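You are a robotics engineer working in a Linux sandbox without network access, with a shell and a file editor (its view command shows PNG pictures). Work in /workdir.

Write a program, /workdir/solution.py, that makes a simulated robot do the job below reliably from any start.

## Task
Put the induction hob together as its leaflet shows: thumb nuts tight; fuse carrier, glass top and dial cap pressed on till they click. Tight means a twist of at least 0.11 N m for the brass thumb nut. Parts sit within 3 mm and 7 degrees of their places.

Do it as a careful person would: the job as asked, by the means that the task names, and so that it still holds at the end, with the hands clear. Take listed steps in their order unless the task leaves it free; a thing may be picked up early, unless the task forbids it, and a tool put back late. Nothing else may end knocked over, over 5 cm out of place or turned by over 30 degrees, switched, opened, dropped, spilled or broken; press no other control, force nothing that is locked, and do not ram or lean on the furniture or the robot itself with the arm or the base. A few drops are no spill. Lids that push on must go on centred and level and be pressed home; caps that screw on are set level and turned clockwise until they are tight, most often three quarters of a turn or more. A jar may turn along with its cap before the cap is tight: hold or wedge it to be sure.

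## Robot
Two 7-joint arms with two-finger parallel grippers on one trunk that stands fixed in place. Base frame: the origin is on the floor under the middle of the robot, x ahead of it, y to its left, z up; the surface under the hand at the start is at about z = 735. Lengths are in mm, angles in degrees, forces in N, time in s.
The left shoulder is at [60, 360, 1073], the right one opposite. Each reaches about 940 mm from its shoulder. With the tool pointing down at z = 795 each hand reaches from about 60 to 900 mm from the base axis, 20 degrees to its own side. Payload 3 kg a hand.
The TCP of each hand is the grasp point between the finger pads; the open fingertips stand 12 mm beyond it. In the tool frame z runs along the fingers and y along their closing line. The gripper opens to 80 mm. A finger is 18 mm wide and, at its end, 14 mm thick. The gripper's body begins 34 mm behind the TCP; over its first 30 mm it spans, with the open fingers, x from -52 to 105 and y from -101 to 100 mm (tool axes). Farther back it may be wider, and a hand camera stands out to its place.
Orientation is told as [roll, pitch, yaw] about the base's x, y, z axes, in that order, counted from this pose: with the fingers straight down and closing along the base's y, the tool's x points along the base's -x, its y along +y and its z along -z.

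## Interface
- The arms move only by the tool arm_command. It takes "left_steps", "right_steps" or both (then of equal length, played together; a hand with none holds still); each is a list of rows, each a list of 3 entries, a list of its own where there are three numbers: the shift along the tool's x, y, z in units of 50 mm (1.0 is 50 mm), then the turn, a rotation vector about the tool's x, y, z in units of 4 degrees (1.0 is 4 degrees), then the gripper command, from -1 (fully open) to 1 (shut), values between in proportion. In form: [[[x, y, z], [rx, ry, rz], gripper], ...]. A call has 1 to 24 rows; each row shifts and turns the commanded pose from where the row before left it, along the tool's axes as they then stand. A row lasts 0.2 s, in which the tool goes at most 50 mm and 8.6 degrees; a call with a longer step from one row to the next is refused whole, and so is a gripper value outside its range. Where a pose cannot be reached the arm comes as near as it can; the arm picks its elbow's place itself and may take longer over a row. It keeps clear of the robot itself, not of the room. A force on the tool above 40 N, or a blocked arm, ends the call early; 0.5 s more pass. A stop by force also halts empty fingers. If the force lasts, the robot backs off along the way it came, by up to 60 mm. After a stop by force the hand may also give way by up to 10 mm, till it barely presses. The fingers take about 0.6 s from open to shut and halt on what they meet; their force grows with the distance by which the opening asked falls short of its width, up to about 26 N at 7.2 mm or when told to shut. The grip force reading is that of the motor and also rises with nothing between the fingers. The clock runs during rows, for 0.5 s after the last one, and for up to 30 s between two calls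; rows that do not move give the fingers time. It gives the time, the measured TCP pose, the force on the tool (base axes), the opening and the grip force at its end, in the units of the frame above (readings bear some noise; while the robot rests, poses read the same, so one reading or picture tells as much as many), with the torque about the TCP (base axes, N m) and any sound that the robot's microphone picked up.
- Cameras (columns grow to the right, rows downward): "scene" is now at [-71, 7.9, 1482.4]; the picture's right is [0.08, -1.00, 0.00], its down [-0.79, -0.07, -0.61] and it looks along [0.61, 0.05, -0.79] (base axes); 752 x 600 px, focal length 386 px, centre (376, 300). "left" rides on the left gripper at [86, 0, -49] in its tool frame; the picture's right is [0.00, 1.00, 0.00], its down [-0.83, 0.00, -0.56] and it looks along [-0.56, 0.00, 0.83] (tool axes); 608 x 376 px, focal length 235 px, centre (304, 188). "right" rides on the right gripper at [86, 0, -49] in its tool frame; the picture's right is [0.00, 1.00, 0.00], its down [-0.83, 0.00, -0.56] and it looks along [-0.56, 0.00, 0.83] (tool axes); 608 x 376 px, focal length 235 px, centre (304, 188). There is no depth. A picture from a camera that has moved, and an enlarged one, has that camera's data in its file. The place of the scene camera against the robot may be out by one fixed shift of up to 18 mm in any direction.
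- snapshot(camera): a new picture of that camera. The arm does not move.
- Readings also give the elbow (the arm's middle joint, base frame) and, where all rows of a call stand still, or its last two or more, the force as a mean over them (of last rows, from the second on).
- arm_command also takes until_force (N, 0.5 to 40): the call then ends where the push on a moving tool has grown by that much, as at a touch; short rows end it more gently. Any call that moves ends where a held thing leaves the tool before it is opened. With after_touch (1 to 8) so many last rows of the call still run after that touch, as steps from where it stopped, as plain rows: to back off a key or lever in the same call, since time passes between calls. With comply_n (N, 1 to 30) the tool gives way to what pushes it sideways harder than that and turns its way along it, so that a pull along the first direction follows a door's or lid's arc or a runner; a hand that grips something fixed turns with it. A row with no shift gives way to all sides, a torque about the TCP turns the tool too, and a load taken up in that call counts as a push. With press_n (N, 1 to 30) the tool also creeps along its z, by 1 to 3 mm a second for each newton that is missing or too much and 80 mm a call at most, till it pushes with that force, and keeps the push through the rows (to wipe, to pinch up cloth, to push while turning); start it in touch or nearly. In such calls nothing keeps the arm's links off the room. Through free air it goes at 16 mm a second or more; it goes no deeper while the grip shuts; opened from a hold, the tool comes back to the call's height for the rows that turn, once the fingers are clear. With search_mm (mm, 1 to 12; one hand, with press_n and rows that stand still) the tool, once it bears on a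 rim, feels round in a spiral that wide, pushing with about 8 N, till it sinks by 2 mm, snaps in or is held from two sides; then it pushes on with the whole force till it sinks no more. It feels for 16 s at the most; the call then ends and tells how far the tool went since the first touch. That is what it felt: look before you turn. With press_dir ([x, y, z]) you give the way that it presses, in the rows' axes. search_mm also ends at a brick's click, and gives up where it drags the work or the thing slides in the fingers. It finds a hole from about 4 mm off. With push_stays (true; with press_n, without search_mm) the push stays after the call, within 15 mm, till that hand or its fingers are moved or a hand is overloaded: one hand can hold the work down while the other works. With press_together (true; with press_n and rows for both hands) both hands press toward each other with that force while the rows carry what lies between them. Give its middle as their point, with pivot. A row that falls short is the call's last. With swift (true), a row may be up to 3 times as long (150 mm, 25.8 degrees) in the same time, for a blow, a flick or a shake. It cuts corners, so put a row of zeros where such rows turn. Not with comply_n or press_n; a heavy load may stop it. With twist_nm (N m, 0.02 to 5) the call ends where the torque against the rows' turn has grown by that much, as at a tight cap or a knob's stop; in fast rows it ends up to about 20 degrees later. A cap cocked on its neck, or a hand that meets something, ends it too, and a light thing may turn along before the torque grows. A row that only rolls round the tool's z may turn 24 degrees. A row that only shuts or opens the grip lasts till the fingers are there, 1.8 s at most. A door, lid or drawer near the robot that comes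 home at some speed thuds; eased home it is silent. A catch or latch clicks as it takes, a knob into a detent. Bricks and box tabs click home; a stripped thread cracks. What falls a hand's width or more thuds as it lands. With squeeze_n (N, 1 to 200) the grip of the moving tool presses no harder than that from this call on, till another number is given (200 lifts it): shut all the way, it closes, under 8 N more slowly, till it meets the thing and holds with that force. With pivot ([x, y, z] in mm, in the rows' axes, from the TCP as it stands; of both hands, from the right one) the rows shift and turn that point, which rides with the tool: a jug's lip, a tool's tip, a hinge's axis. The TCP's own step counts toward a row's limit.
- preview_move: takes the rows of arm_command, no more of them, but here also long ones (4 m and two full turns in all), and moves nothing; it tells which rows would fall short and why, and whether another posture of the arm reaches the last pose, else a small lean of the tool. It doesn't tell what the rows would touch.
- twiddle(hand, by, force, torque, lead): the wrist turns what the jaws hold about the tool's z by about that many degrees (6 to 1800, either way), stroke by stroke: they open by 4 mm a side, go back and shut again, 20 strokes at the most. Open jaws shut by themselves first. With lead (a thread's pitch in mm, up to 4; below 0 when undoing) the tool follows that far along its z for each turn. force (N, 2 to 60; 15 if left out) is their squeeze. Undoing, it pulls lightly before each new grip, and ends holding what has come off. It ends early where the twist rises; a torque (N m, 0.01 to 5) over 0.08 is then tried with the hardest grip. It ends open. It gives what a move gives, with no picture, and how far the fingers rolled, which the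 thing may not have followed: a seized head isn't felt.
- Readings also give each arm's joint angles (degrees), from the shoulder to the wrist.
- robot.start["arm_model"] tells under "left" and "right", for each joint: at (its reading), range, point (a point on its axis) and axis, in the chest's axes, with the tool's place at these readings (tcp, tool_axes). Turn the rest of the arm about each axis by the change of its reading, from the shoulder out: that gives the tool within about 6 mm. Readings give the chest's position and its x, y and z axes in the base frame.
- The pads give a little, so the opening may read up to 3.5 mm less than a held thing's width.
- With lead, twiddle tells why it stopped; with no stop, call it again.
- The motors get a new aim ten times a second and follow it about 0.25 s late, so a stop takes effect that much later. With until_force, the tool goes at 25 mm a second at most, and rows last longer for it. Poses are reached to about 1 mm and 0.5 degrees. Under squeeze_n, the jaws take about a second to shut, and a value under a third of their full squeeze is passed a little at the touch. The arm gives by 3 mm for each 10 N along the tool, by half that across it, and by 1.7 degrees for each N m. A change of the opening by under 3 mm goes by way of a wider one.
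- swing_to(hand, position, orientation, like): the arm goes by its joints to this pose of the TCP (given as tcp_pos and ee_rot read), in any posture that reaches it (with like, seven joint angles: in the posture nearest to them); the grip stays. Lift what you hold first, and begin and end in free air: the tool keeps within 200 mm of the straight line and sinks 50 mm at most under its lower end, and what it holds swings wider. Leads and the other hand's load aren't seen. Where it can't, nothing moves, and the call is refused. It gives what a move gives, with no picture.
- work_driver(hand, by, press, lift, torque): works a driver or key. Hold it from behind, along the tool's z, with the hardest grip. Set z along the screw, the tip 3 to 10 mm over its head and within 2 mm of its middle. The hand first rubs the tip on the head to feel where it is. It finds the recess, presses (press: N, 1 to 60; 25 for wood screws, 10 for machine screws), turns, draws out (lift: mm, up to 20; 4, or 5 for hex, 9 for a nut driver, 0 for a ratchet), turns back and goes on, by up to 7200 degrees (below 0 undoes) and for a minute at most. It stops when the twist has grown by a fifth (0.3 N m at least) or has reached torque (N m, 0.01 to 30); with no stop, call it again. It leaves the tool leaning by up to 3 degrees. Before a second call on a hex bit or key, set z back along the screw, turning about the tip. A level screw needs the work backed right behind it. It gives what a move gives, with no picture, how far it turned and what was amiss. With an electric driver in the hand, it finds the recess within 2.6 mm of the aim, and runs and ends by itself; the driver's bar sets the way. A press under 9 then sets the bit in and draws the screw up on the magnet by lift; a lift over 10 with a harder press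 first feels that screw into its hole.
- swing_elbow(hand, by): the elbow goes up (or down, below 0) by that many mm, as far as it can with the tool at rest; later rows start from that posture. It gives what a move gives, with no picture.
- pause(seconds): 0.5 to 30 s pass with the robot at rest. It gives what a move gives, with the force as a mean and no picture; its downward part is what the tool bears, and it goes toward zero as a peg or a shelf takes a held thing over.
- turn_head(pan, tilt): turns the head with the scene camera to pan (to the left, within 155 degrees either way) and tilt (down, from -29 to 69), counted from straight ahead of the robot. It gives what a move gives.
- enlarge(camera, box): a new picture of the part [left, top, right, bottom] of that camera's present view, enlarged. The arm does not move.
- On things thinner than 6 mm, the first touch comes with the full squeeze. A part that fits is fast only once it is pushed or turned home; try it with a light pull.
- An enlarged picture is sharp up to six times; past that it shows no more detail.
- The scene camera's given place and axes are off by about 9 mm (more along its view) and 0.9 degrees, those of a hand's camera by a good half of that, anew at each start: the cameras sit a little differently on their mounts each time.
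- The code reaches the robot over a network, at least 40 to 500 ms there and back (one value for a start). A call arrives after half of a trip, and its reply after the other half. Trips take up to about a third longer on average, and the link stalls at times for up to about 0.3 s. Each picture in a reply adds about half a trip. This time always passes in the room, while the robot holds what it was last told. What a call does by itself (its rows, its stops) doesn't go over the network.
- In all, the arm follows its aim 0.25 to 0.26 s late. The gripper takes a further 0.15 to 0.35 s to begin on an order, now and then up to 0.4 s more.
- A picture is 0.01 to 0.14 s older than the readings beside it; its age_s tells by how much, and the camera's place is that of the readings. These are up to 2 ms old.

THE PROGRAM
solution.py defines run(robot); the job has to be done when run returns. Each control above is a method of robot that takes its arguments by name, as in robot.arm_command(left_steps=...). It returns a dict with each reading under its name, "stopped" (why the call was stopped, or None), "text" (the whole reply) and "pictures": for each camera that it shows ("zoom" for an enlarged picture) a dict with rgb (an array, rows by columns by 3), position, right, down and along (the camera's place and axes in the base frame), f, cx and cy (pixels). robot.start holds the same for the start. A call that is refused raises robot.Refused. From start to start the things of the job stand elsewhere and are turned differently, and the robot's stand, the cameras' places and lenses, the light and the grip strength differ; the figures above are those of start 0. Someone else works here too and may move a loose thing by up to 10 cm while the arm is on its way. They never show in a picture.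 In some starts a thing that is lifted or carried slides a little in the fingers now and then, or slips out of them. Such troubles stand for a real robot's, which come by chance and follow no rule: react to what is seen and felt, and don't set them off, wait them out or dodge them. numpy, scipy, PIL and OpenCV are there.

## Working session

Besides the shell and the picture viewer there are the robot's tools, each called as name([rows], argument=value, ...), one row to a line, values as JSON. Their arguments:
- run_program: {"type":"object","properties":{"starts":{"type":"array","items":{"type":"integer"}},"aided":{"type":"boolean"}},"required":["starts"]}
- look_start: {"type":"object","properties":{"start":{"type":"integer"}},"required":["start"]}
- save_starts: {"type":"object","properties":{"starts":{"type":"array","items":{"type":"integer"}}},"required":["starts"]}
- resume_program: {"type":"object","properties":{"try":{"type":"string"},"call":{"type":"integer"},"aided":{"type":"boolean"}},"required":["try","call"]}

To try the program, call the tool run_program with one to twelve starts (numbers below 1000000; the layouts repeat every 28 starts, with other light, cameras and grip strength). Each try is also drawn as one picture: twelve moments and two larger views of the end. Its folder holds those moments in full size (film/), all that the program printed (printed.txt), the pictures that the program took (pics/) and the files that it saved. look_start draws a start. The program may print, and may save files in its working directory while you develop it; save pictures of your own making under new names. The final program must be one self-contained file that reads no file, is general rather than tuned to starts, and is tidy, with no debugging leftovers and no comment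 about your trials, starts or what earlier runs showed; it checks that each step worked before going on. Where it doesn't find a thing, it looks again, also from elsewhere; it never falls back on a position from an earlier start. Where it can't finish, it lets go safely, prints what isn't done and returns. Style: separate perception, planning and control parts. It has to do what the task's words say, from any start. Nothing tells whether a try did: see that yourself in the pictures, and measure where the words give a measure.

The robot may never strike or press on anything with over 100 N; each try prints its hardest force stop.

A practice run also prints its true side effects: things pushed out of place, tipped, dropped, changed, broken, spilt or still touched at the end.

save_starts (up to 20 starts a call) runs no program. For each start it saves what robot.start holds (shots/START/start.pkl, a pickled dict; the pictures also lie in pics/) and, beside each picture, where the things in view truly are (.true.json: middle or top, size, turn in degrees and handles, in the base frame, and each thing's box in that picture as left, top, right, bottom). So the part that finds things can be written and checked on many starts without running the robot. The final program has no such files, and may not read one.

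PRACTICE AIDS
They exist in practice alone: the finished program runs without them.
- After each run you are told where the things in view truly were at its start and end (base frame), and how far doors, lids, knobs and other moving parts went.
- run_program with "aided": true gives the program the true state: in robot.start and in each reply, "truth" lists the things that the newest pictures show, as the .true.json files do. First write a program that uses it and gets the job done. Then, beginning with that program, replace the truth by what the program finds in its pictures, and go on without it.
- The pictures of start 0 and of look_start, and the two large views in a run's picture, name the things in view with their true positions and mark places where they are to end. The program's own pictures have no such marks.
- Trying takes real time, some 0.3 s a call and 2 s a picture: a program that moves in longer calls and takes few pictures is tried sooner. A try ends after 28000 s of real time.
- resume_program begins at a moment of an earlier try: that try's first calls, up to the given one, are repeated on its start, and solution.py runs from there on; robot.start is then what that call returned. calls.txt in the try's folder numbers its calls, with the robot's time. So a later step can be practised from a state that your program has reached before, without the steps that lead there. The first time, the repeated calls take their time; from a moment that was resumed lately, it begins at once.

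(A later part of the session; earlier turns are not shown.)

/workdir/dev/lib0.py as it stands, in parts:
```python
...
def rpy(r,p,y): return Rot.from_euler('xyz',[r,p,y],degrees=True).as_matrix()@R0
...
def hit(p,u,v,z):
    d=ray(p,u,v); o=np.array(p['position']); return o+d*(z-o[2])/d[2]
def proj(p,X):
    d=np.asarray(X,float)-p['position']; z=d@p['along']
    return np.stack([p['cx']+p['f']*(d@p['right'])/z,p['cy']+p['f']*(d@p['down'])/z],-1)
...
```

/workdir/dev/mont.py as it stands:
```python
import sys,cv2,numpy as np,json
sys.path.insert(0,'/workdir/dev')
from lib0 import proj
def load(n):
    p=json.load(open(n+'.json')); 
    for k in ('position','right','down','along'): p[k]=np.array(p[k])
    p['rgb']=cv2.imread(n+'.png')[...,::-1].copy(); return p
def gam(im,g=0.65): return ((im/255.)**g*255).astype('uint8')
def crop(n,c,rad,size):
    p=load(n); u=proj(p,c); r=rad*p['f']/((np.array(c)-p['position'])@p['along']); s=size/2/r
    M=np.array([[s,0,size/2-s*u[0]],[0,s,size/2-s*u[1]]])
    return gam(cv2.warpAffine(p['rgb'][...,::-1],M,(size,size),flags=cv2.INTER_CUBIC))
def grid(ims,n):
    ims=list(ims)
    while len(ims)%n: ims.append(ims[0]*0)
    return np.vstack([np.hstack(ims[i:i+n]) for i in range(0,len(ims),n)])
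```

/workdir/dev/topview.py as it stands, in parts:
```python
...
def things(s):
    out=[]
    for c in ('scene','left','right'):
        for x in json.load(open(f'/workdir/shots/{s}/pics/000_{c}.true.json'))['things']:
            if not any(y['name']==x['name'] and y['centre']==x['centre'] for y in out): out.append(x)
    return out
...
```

View /workdir/tmp/a.png

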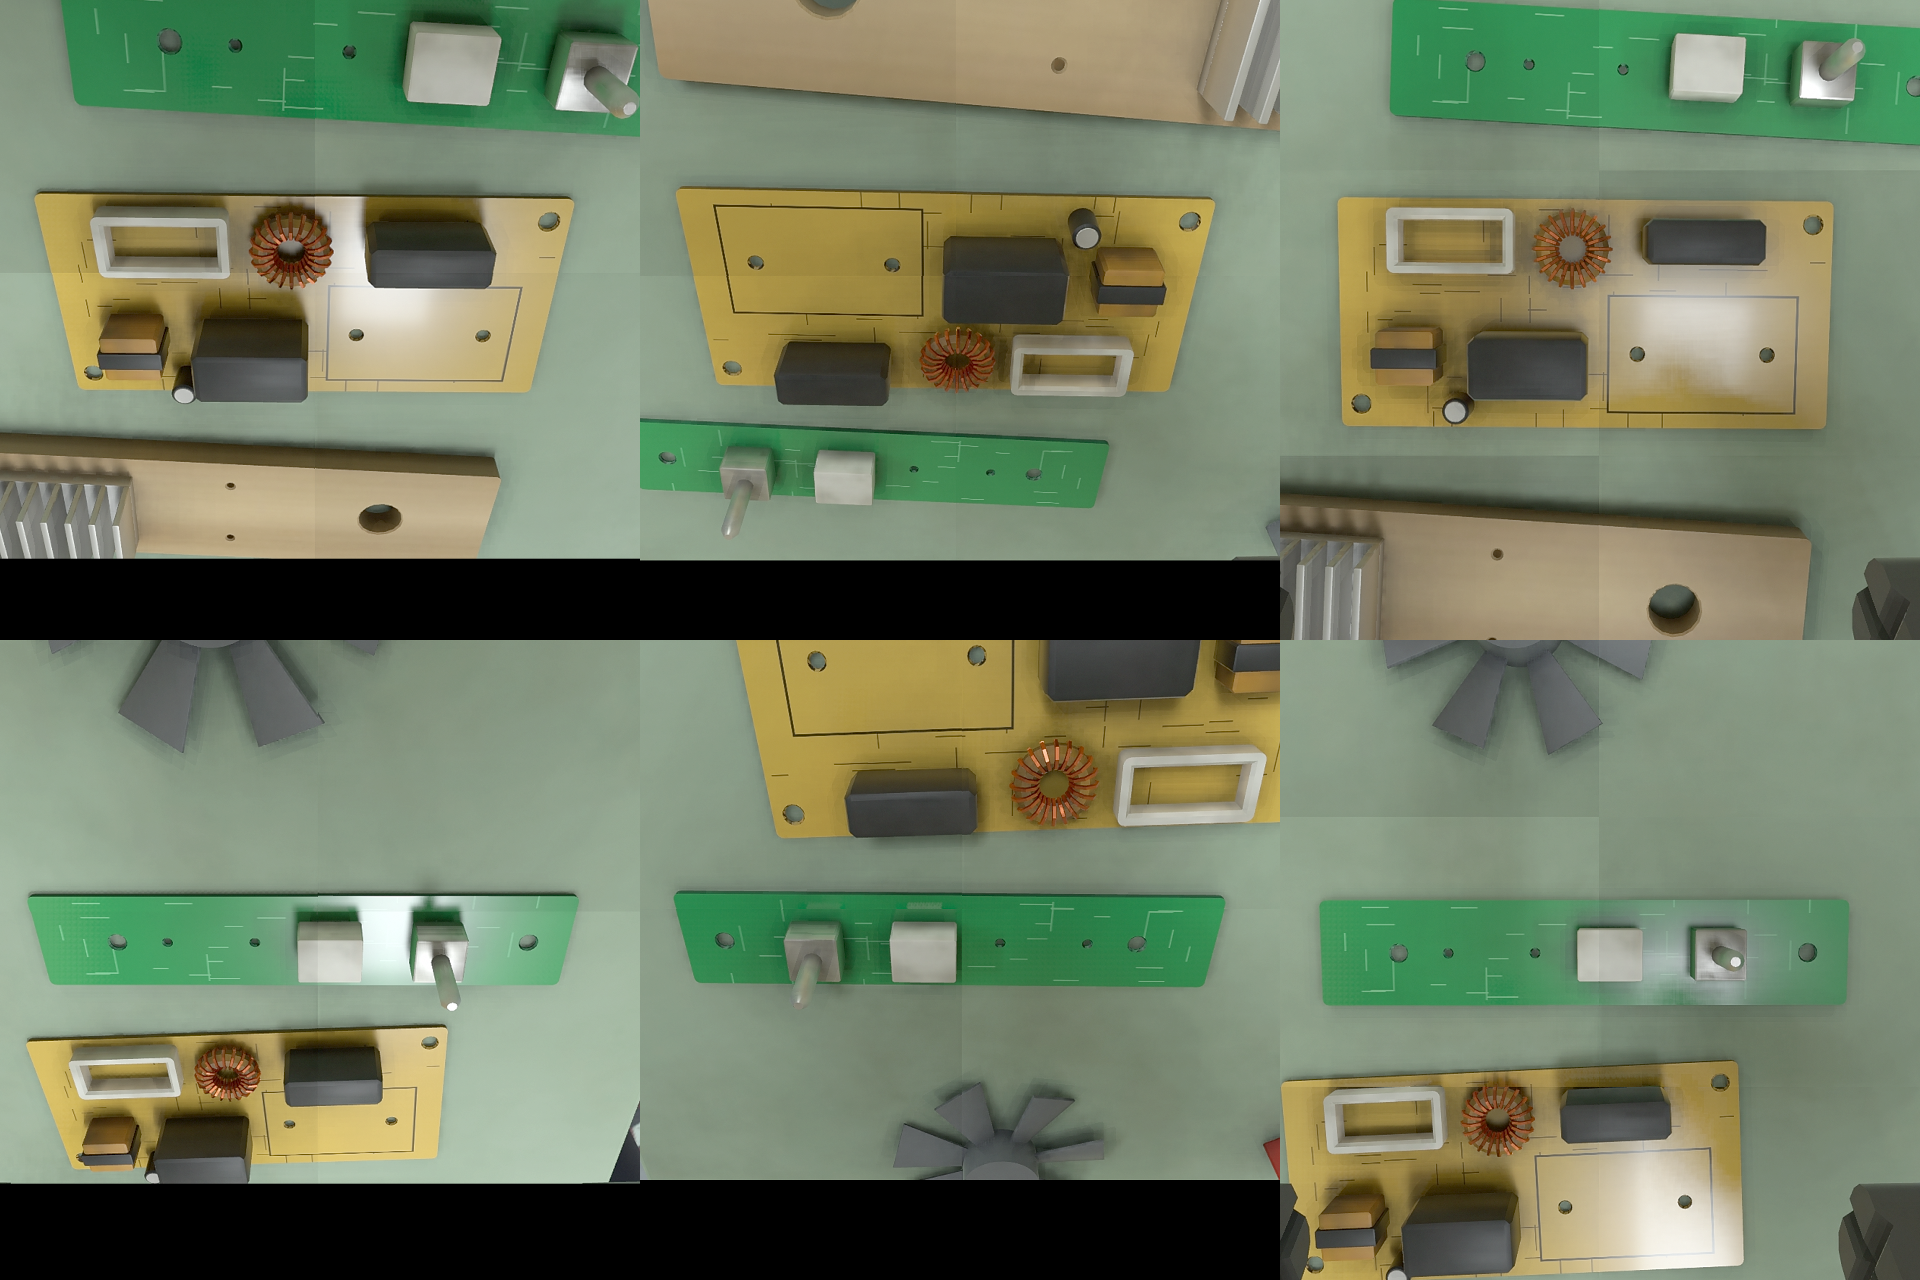

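View /workdir/tmp/b.png

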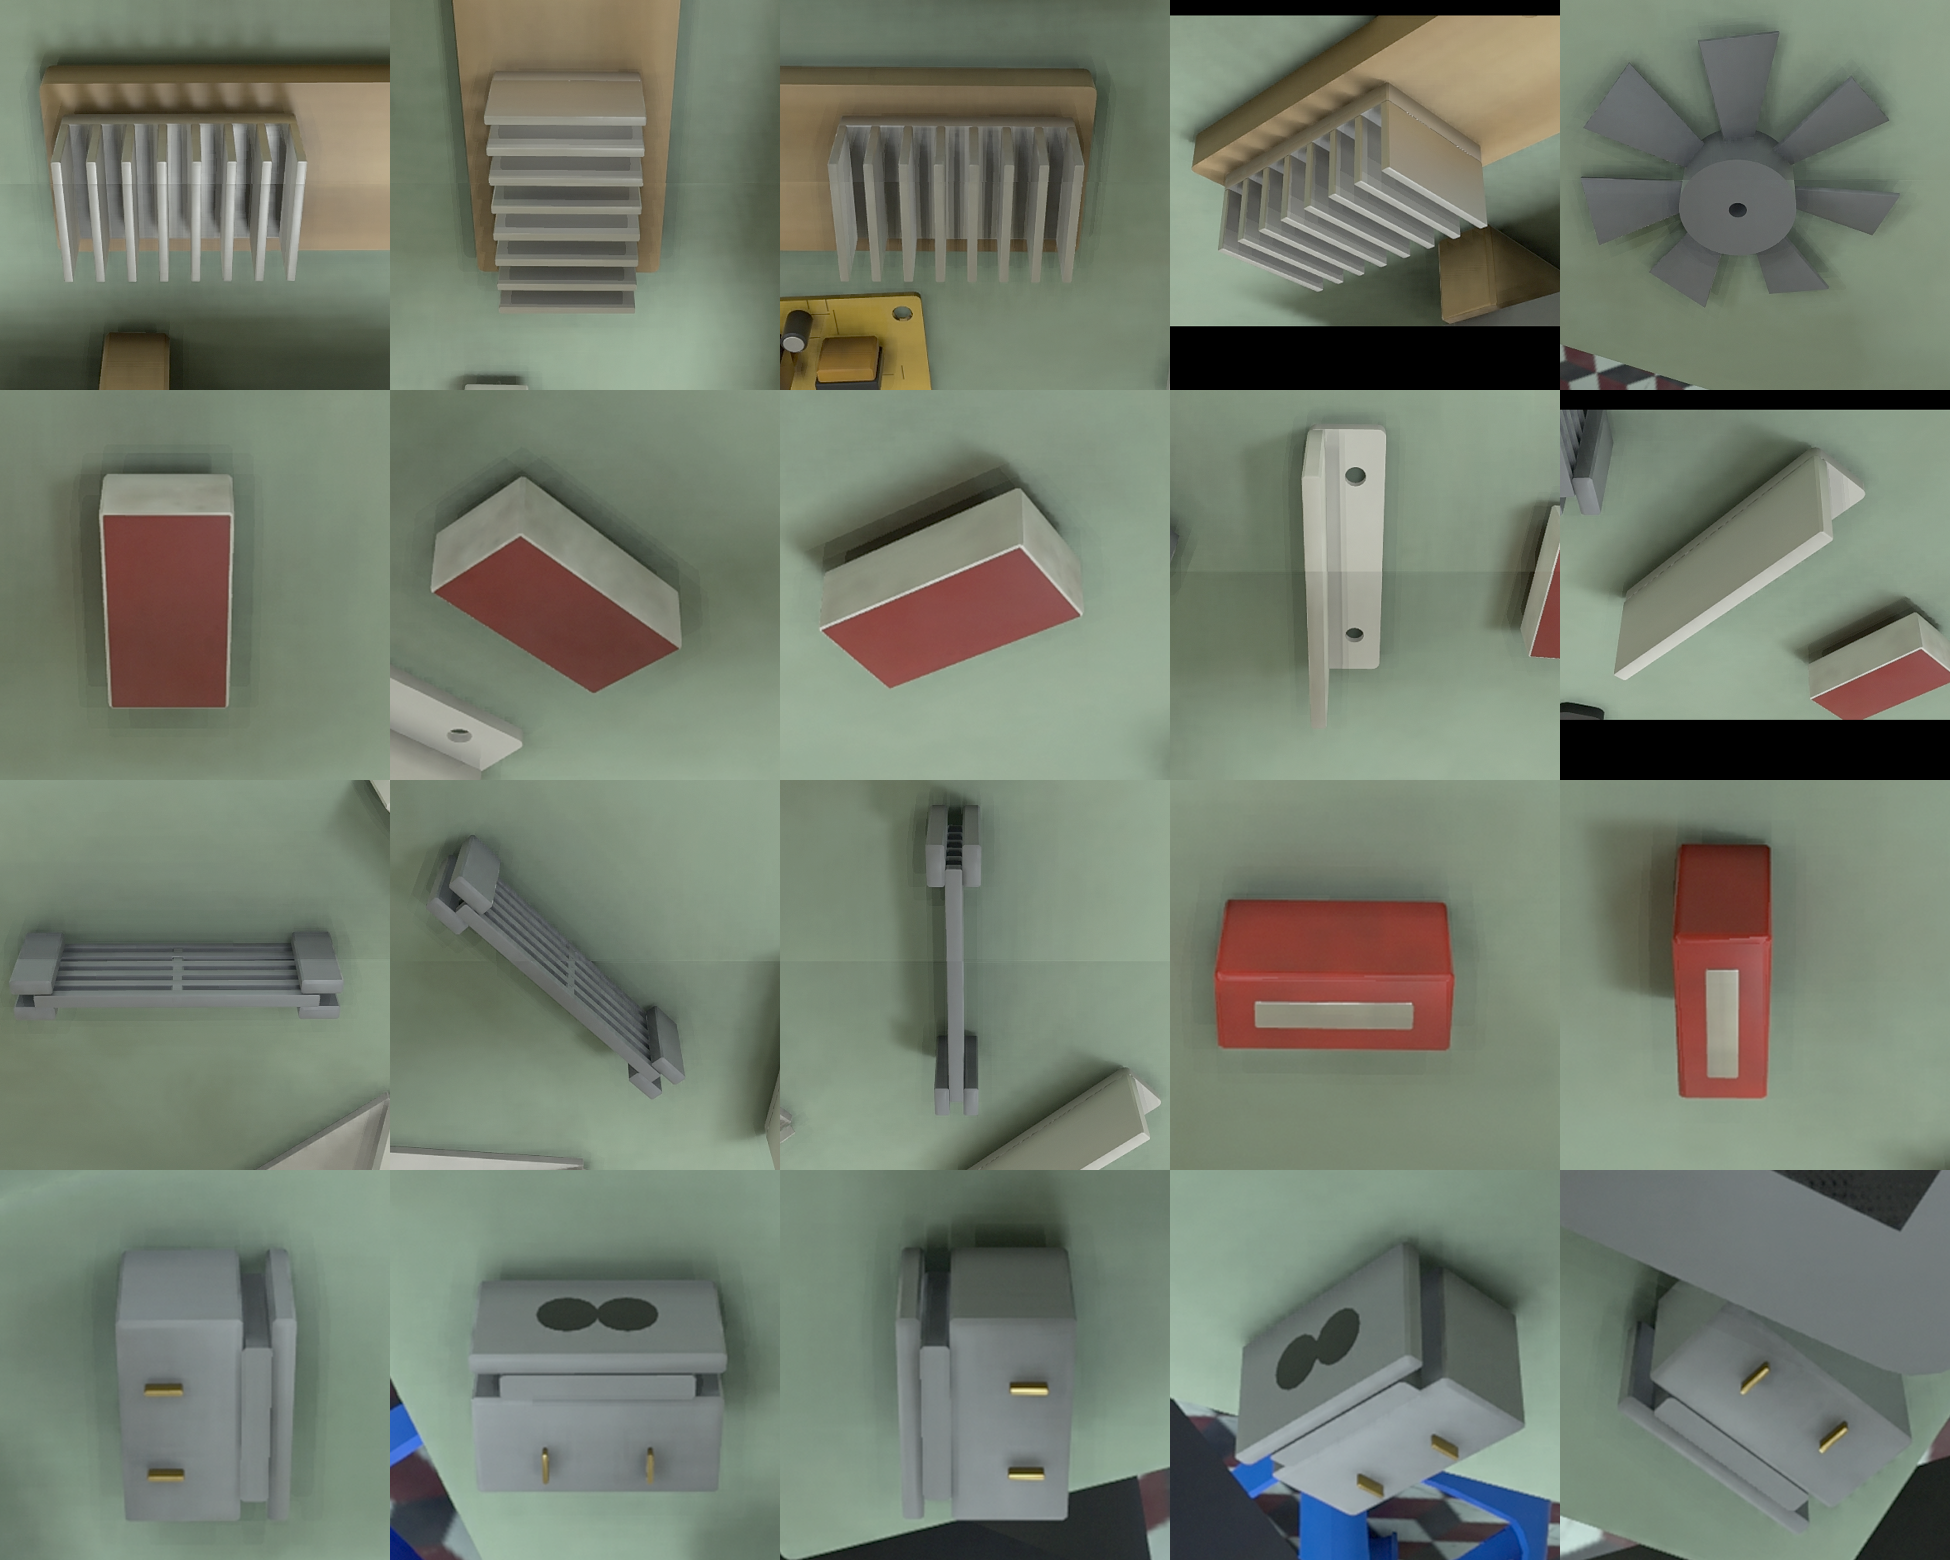

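```bash
cd /workdir/dev; python3 -c "
from mont import *
d='../runs/006_start0/'
o=[crop(d+f'nut{i}',(442,343,741),42,400) for i in (0,2)]+[crop(d+f'cap{i}',(322,223,743),26,400) for i in (1,)]+[crop(d+f'brk{i}',(587,443,741),70,400) for i in (0,)]
a=grid(o,4)
def full(n): return gam(cv2.imread(d+n+'.png'))
o=[crop(d+'glass1',(458,93,785),215,800),crop(d+'gsidr0',(520,0,760),190,800)]
cv2.imwrite('../tmp/a.png',np.vstack([a,grid(o,2)]))
"
```

```text
(no output)
```

View /workdir/tmp/a.png

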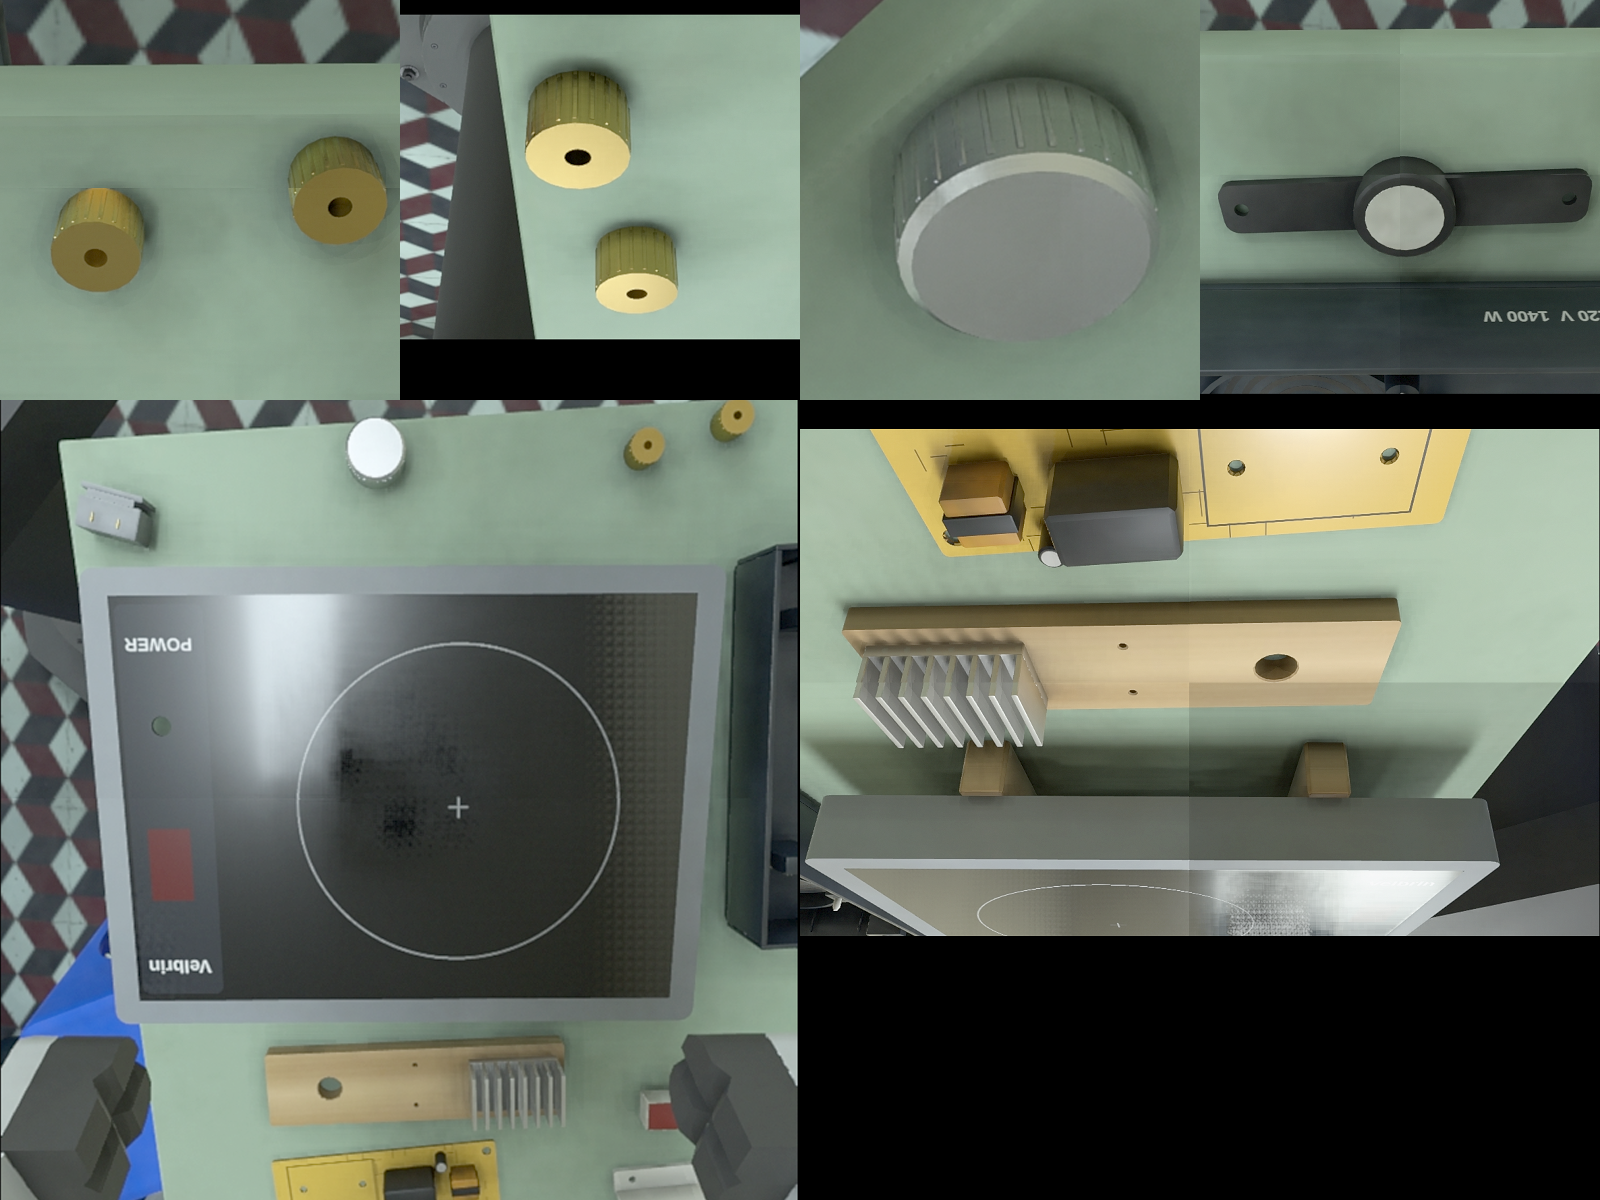

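```bash
cd /workdir
cd dev; python3 - <<'E'
from mont import *
from lib0 import *
import glob
for side in ('left','right'):
    P=[];A=[]
    for f in sorted(glob.glob('../runs/00[56]_start0/*.json')):
        p=json.load(open(f))
        if p['cam']!=side: continue
        R=rpy(*p['rot']); P.append(R.T@(np.array(p['position'])-p['tcp']))
        C=np.array([p['right'],p['down'],p['along']]).T
        A.append(Rot.from_matrix(R.T@C@CAMR.T).as_rotvec(degrees=True))
    print(side,len(P),np.mean(P,0).round(2),np.std(P,0).round(2),np.mean(A,0).round(3),np.std(A,0).round(3))
E
cat > sfm.py <<'E'
from mont import *
from lib0 import *
import glob,itertools
from scipy.optimize import least_squares
def pose(p,x):
    C=np.array([p['right'],p['down'],p['along']]).T; C=Rot.from_matrix(C).as_matrix()
    return p['position']+C@x[:3],C@Rot.from_rotvec(x[3:6],degrees=True).as_matrix()
def run(names):
    V=[load(n) for n in names]; sift=cv2.SIFT_create(4000,contrastThreshold=0.02)
    F=[]
    for p in V:
        k=0.33; X,Y=np.meshgrid(np.arange(-200,200,k),np.arange(-200,200,k)); c=hit(p,p['cx'],p['cy'],740)
        W=np.stack([X+c[0],Y+c[1],X*0+740],-1); uv=(proj(p,W)-.5).astype(np.float32)
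        g=cv2.remap(gam(cv2.cvtColor(p['rgb'],cv2.COLOR_RGB2GRAY)),uv[...,0],uv[...,1],1)
        kp,de=sift.detectAndCompute(g,None); q=np.array([a.pt for a in kp])-0.25
        w=np.c_[q*k-200+c[:2],np.full(len(q),740)]; F.append((w,proj(p,w),de))
    M=[]
    for i,j in itertools.combinations(range(len(V)),2):
        for a,b in cv2.BFMatcher().knnMatch(F[i][2],F[j][2],k=2):
            if a.distance<.7*b.distance and np.linalg.norm(F[i][0][a.queryIdx]-F[j][0][a.trainIdx])<40: M.append((i,j,*F[i][1][a.queryIdx],*F[j][1][a.trainIdx]))
    M=np.array(M); I=M[:,0].astype(int); J=M[:,1].astype(int)
    K=np.array([[p['f'],p['cx'],p['cy']] for p in V])
    def res(x,full=False):
        ps=[pose(p,x) for p in V]; o=np.array([a for a,b in ps]); C=np.array([b for a,b in ps])
        def rays(I,uv):
            n=(uv-K[I,1:])/K[I,:1]
            if len(x)>6: n=n*(1+x[6]*.01+x[7]*.01*(n**2).sum(1,keepdims=True))
            return np.einsum('nij,nj->ni',C[I],np.c_[n,np.ones(len(n))])
        a=rays(I,M[:,2:4]); b=rays(J,M[:,4:6]); n=np.cross(a,b); n/=np.linalg.norm(n,axis=1,keepdims=True)
        return ((o[I]-o[J])*n).sum(1)
    for n in (6,8):
        x=np.zeros(n)
        for s in (3,1,.3,.15): r=least_squares(lambda x:np.r_[res(x),x*.01],x,loss='cauchy',f_scale=s); x=r.x
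        e=res(x); print(len(M),x.round(3),'inl',(abs(e)<.3).sum(),'med',np.median(abs(e[abs(e)<1])).round(3))
    return x
if __name__=='__main__':
    d='../runs/006_start0/'
    run([d+f'main{i}' for i in range(5)]+[d+f'key{i}' for i in range(4)]+[d+f'sink{i}' for i in range(4)]+[d+'gsidr0'])
    run([f'../runs/005_start0/base{i}' for i in range(8)]+[d+f'brk{i}' for i in range(4)]+[d+f'coil{i}' for i in range(3)])
E
python3 sfm.py
```

```text
left 30 [ 85.84   0.26 -49.42] [0.54 0.53 0.3 ] [ 0.016 -0.002  0.012] [0.052 0.09  0.137]
right 30 [ 8.582e+01 -6.000e-02 -4.987e+01] [0.32 0.39 0.33] [ 0.002 -0.038  0.009] [0.045 0.047 0.165]
919 [ 2.475 -0.543 -0.112 -0.603  0.483 -0.319] inl 332 med 0.197
919 [ 2.411 -0.017  1.213 -0.481  0.502 -0.312  0.789 -0.575] inl 330 med 0.214
855 [-2.001 -2.062  6.133  0.033  0.106  0.235] inl 181 med 0.292
855 [-1.961 -2.407  5.217 -0.023  0.098  0.259 -0.393 -0.009] inl 179 med 0.285
```

```bash
cd /workdir/dev; cat > tri.py <<'E'
from sfm import *
def loc(X,c,yaw): return Rot.from_euler('z',-yaw,degrees=True).apply(np.array(X)-[c[0],c[1],735])
def rayx(p,x,uv):
    o,C=pose(p,x); d=C@np.array([(uv[0]-p['cx'])/p['f'],(uv[1]-p['cy'])/p['f'],1]); return o,d/np.linalg.norm(d)
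def tri(obs,x):
    A=np.zeros((3,3));b=np.zeros(3)
    for p,uv in obs:
        o,d=rayx(p,x,uv); M=np.eye(3)-np.outer(d,d); A+=M;b+=M@o
    X=np.linalg.solve(A,b); return X,np.concatenate([np.cross(X-rayx(p,x,uv)[0],rayx(p,x,uv)[1]) for p,uv in obs])
if __name__=='__main__':
    d='../runs/005_start0/'; V=[load(d+f'base{i}') for i in (4,6,1)]
    D=dict(keyA=[(163,510),(326,872),(1750,270)],keyB=[(183,989),(632,872),(1224,273)],brkP=[(267,650),(412,808),(1586,335)],brkM=[(651,647),(394,595),(1558,645)],spin=[(464,650),(406,694),(1568,496)],
    st1=[(600,450),(239,663),(1721,645)],st2=[(1055,769),(498,274),(1465,872)],st3=[(416,913),(597,767),(1333,510)],air1=[(754,779),(512,488),(1449,683)],air2=[(908,778),(515,347),(1450,764)],
    mb1=[(996,872),(620,255),(1387,808)],mb2=[(557,1050),(728,638),(1211,558)],po1=[(556,870),(581,627),(1367,546)],po2=[(985,1040),(810,249),(1270,798)],
    c1=[(80,383),(256,892),(1917,156)],c2=[(1144,376),(41,153),(1700,890)],c3=[None,(957,152),(1230,893)],c4=[None,(727,891),(1009,160)],
    keyAtop1=[(128,496),(313,879),(1775,211)],keyAtop2=[(220,532),(342,840),(1716,317)],keyBtop1=[(149,999),(645,879),(1200,215)],keyBtop2=[(237,966),(615,840),(1252,321)],
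    brkPtop=[(259,622),(393,803),(1614,312)],brkMtop=[(668,678),(423,573),(1534,623)],st3top=[(425,901),(594,745),(1338,487)],st2top=[(1033,766),(498,263),(1464,845)],
    ventT1=[(1143,441),(118,153),(1663,890)],ventT2=[(1134,698),(415,153),(1506,890)],ventB1=[(1083,467),(165,142),(1650,832)],ventB2=[(1078,696),(418,140),(1506,832)],
    inT1=[(330,1142),(757,803),(1085,412)],inT2=[(422,1141),(774,754),(1112,497)],inB1=[(356,1100),(741,750),(1124,385)],inB2=[(437,1100),(749,708),(1141,457)],
    floor1=[(1060,1078),(868,165),(1248,826)],ringL=[(309,648),(411,772),(1578,345)],ringR=[(624,648),(404,590),(1560,607)],spinb=[(471,651),(409,675),(1562,478)],mb1top=[(989,868),(617,250),(1388,797)])
    def obs(l):
        o=[]
        if l[0]: o.append((V[0],l[0]))
        o.append((V[1],np.array(l[1])/.8)); o.append((V[2],np.array(l[2])/.8-[1216,0])); return o
    r=least_squares(lambda x:np.r_[np.concatenate([tri(obs(l),x)[1] for l in D.values()]),(x-[-2,-2,6,0,0,0])*.2,tri(obs(D['c1']),x)[0][2]-787,tri(obs(D['c3']),x)[0][2]-787],np.zeros(6),loss='soft_l1',f_scale=.4)
    print(r.x.round(2))
    for k,l in D.items():
        X,e=tri(obs(l),r.x); print(k,loc(X,(689,343),-135).round(1),abs(e).max().round(1),end=' | ')
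E
python3 tri.py
```

```text
[-0.75 -1.7   5.95  0.08 -0.14  0.34]
keyA [120.6 -71.   50.9] 0.2 | keyB [120.8  60.3  50.7] 0.4 | brkP [100.2 -34.3  33.6] 0.2 | brkM [-11.7 -34.1  33.2] 0.2 | spin [ 44.2 -34.4  22.9] 0.5 | st1 [  2.8 -85.7  52.3] 0.3 | st2 [-121.1    0.9   51.9] 0.2 | st3 [54.7 39.6 51.6] 0.1 | air1 [-44.5   6.7  16.4] 0.3 | air2 [-92.5   6.8  16.3] 0.3 | mb1 [-119.2   36.3   18.8] 0.3 | mb2 [18.2 91.5 19.3] 0.2 | po1 [18.4 35.6 12. ] 0.3 | po2 [-119.5   92.3   12.2] 0.1 | c1 [ 144.6 -106.9   44.8] 0.3 | c2 [-146.5 -106.6   44.1] 0.2 | c3 [-146.2  108.4   44.6] 0.3 | c4 [145.1 107.6  43.9] 0.5 | keyAtop1 [132.9 -77.2  45.4] 1.7 | keyAtop2 [107.9 -65.5  44.6] 1.2 | keyBtop1 [133.2  66.2  45.2] 1.5 | keyBtop2 [107.7  54.9  44.9] 1.9 | brkPtop [104.8 -43.1  27. ] 0.5 | brkMtop [-14.2 -25.5  19.7] 2.4 | st3top [55.5 39.6 38.9] 0.8 | st2top [-121.     1.2   38.2] 0.2 | ventT1 [-146.6  -89.2   43.9] 0.5 | ventT2 [-146.4  -18.3   43.8] 0.3 | ventB1 [-146.6  -89.7   11.6] 0.7 | ventB2 [-146.9  -19.5   11.4] 0.7 | inT1 [ 82.9 107.9  45.1] 0.3 | inT2 [ 55.8 108.5  44.1] 0.4 | inB1 [ 81.8 107.9  17.7] 0.7 | inB2 [ 56.8 107.9  17.5] 0.4 | floor1 [-141.9  105.    11.7] 1.9 | ringL [ 93.  -35.1  19.3] 0.6 | ringR [ -4.1 -34.2  19.5] 1.2 | spinb [ 44.5 -34.2  10.4] 0.2 | mb1top [-119.5   36.3   12.2] 0.3 | 
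```

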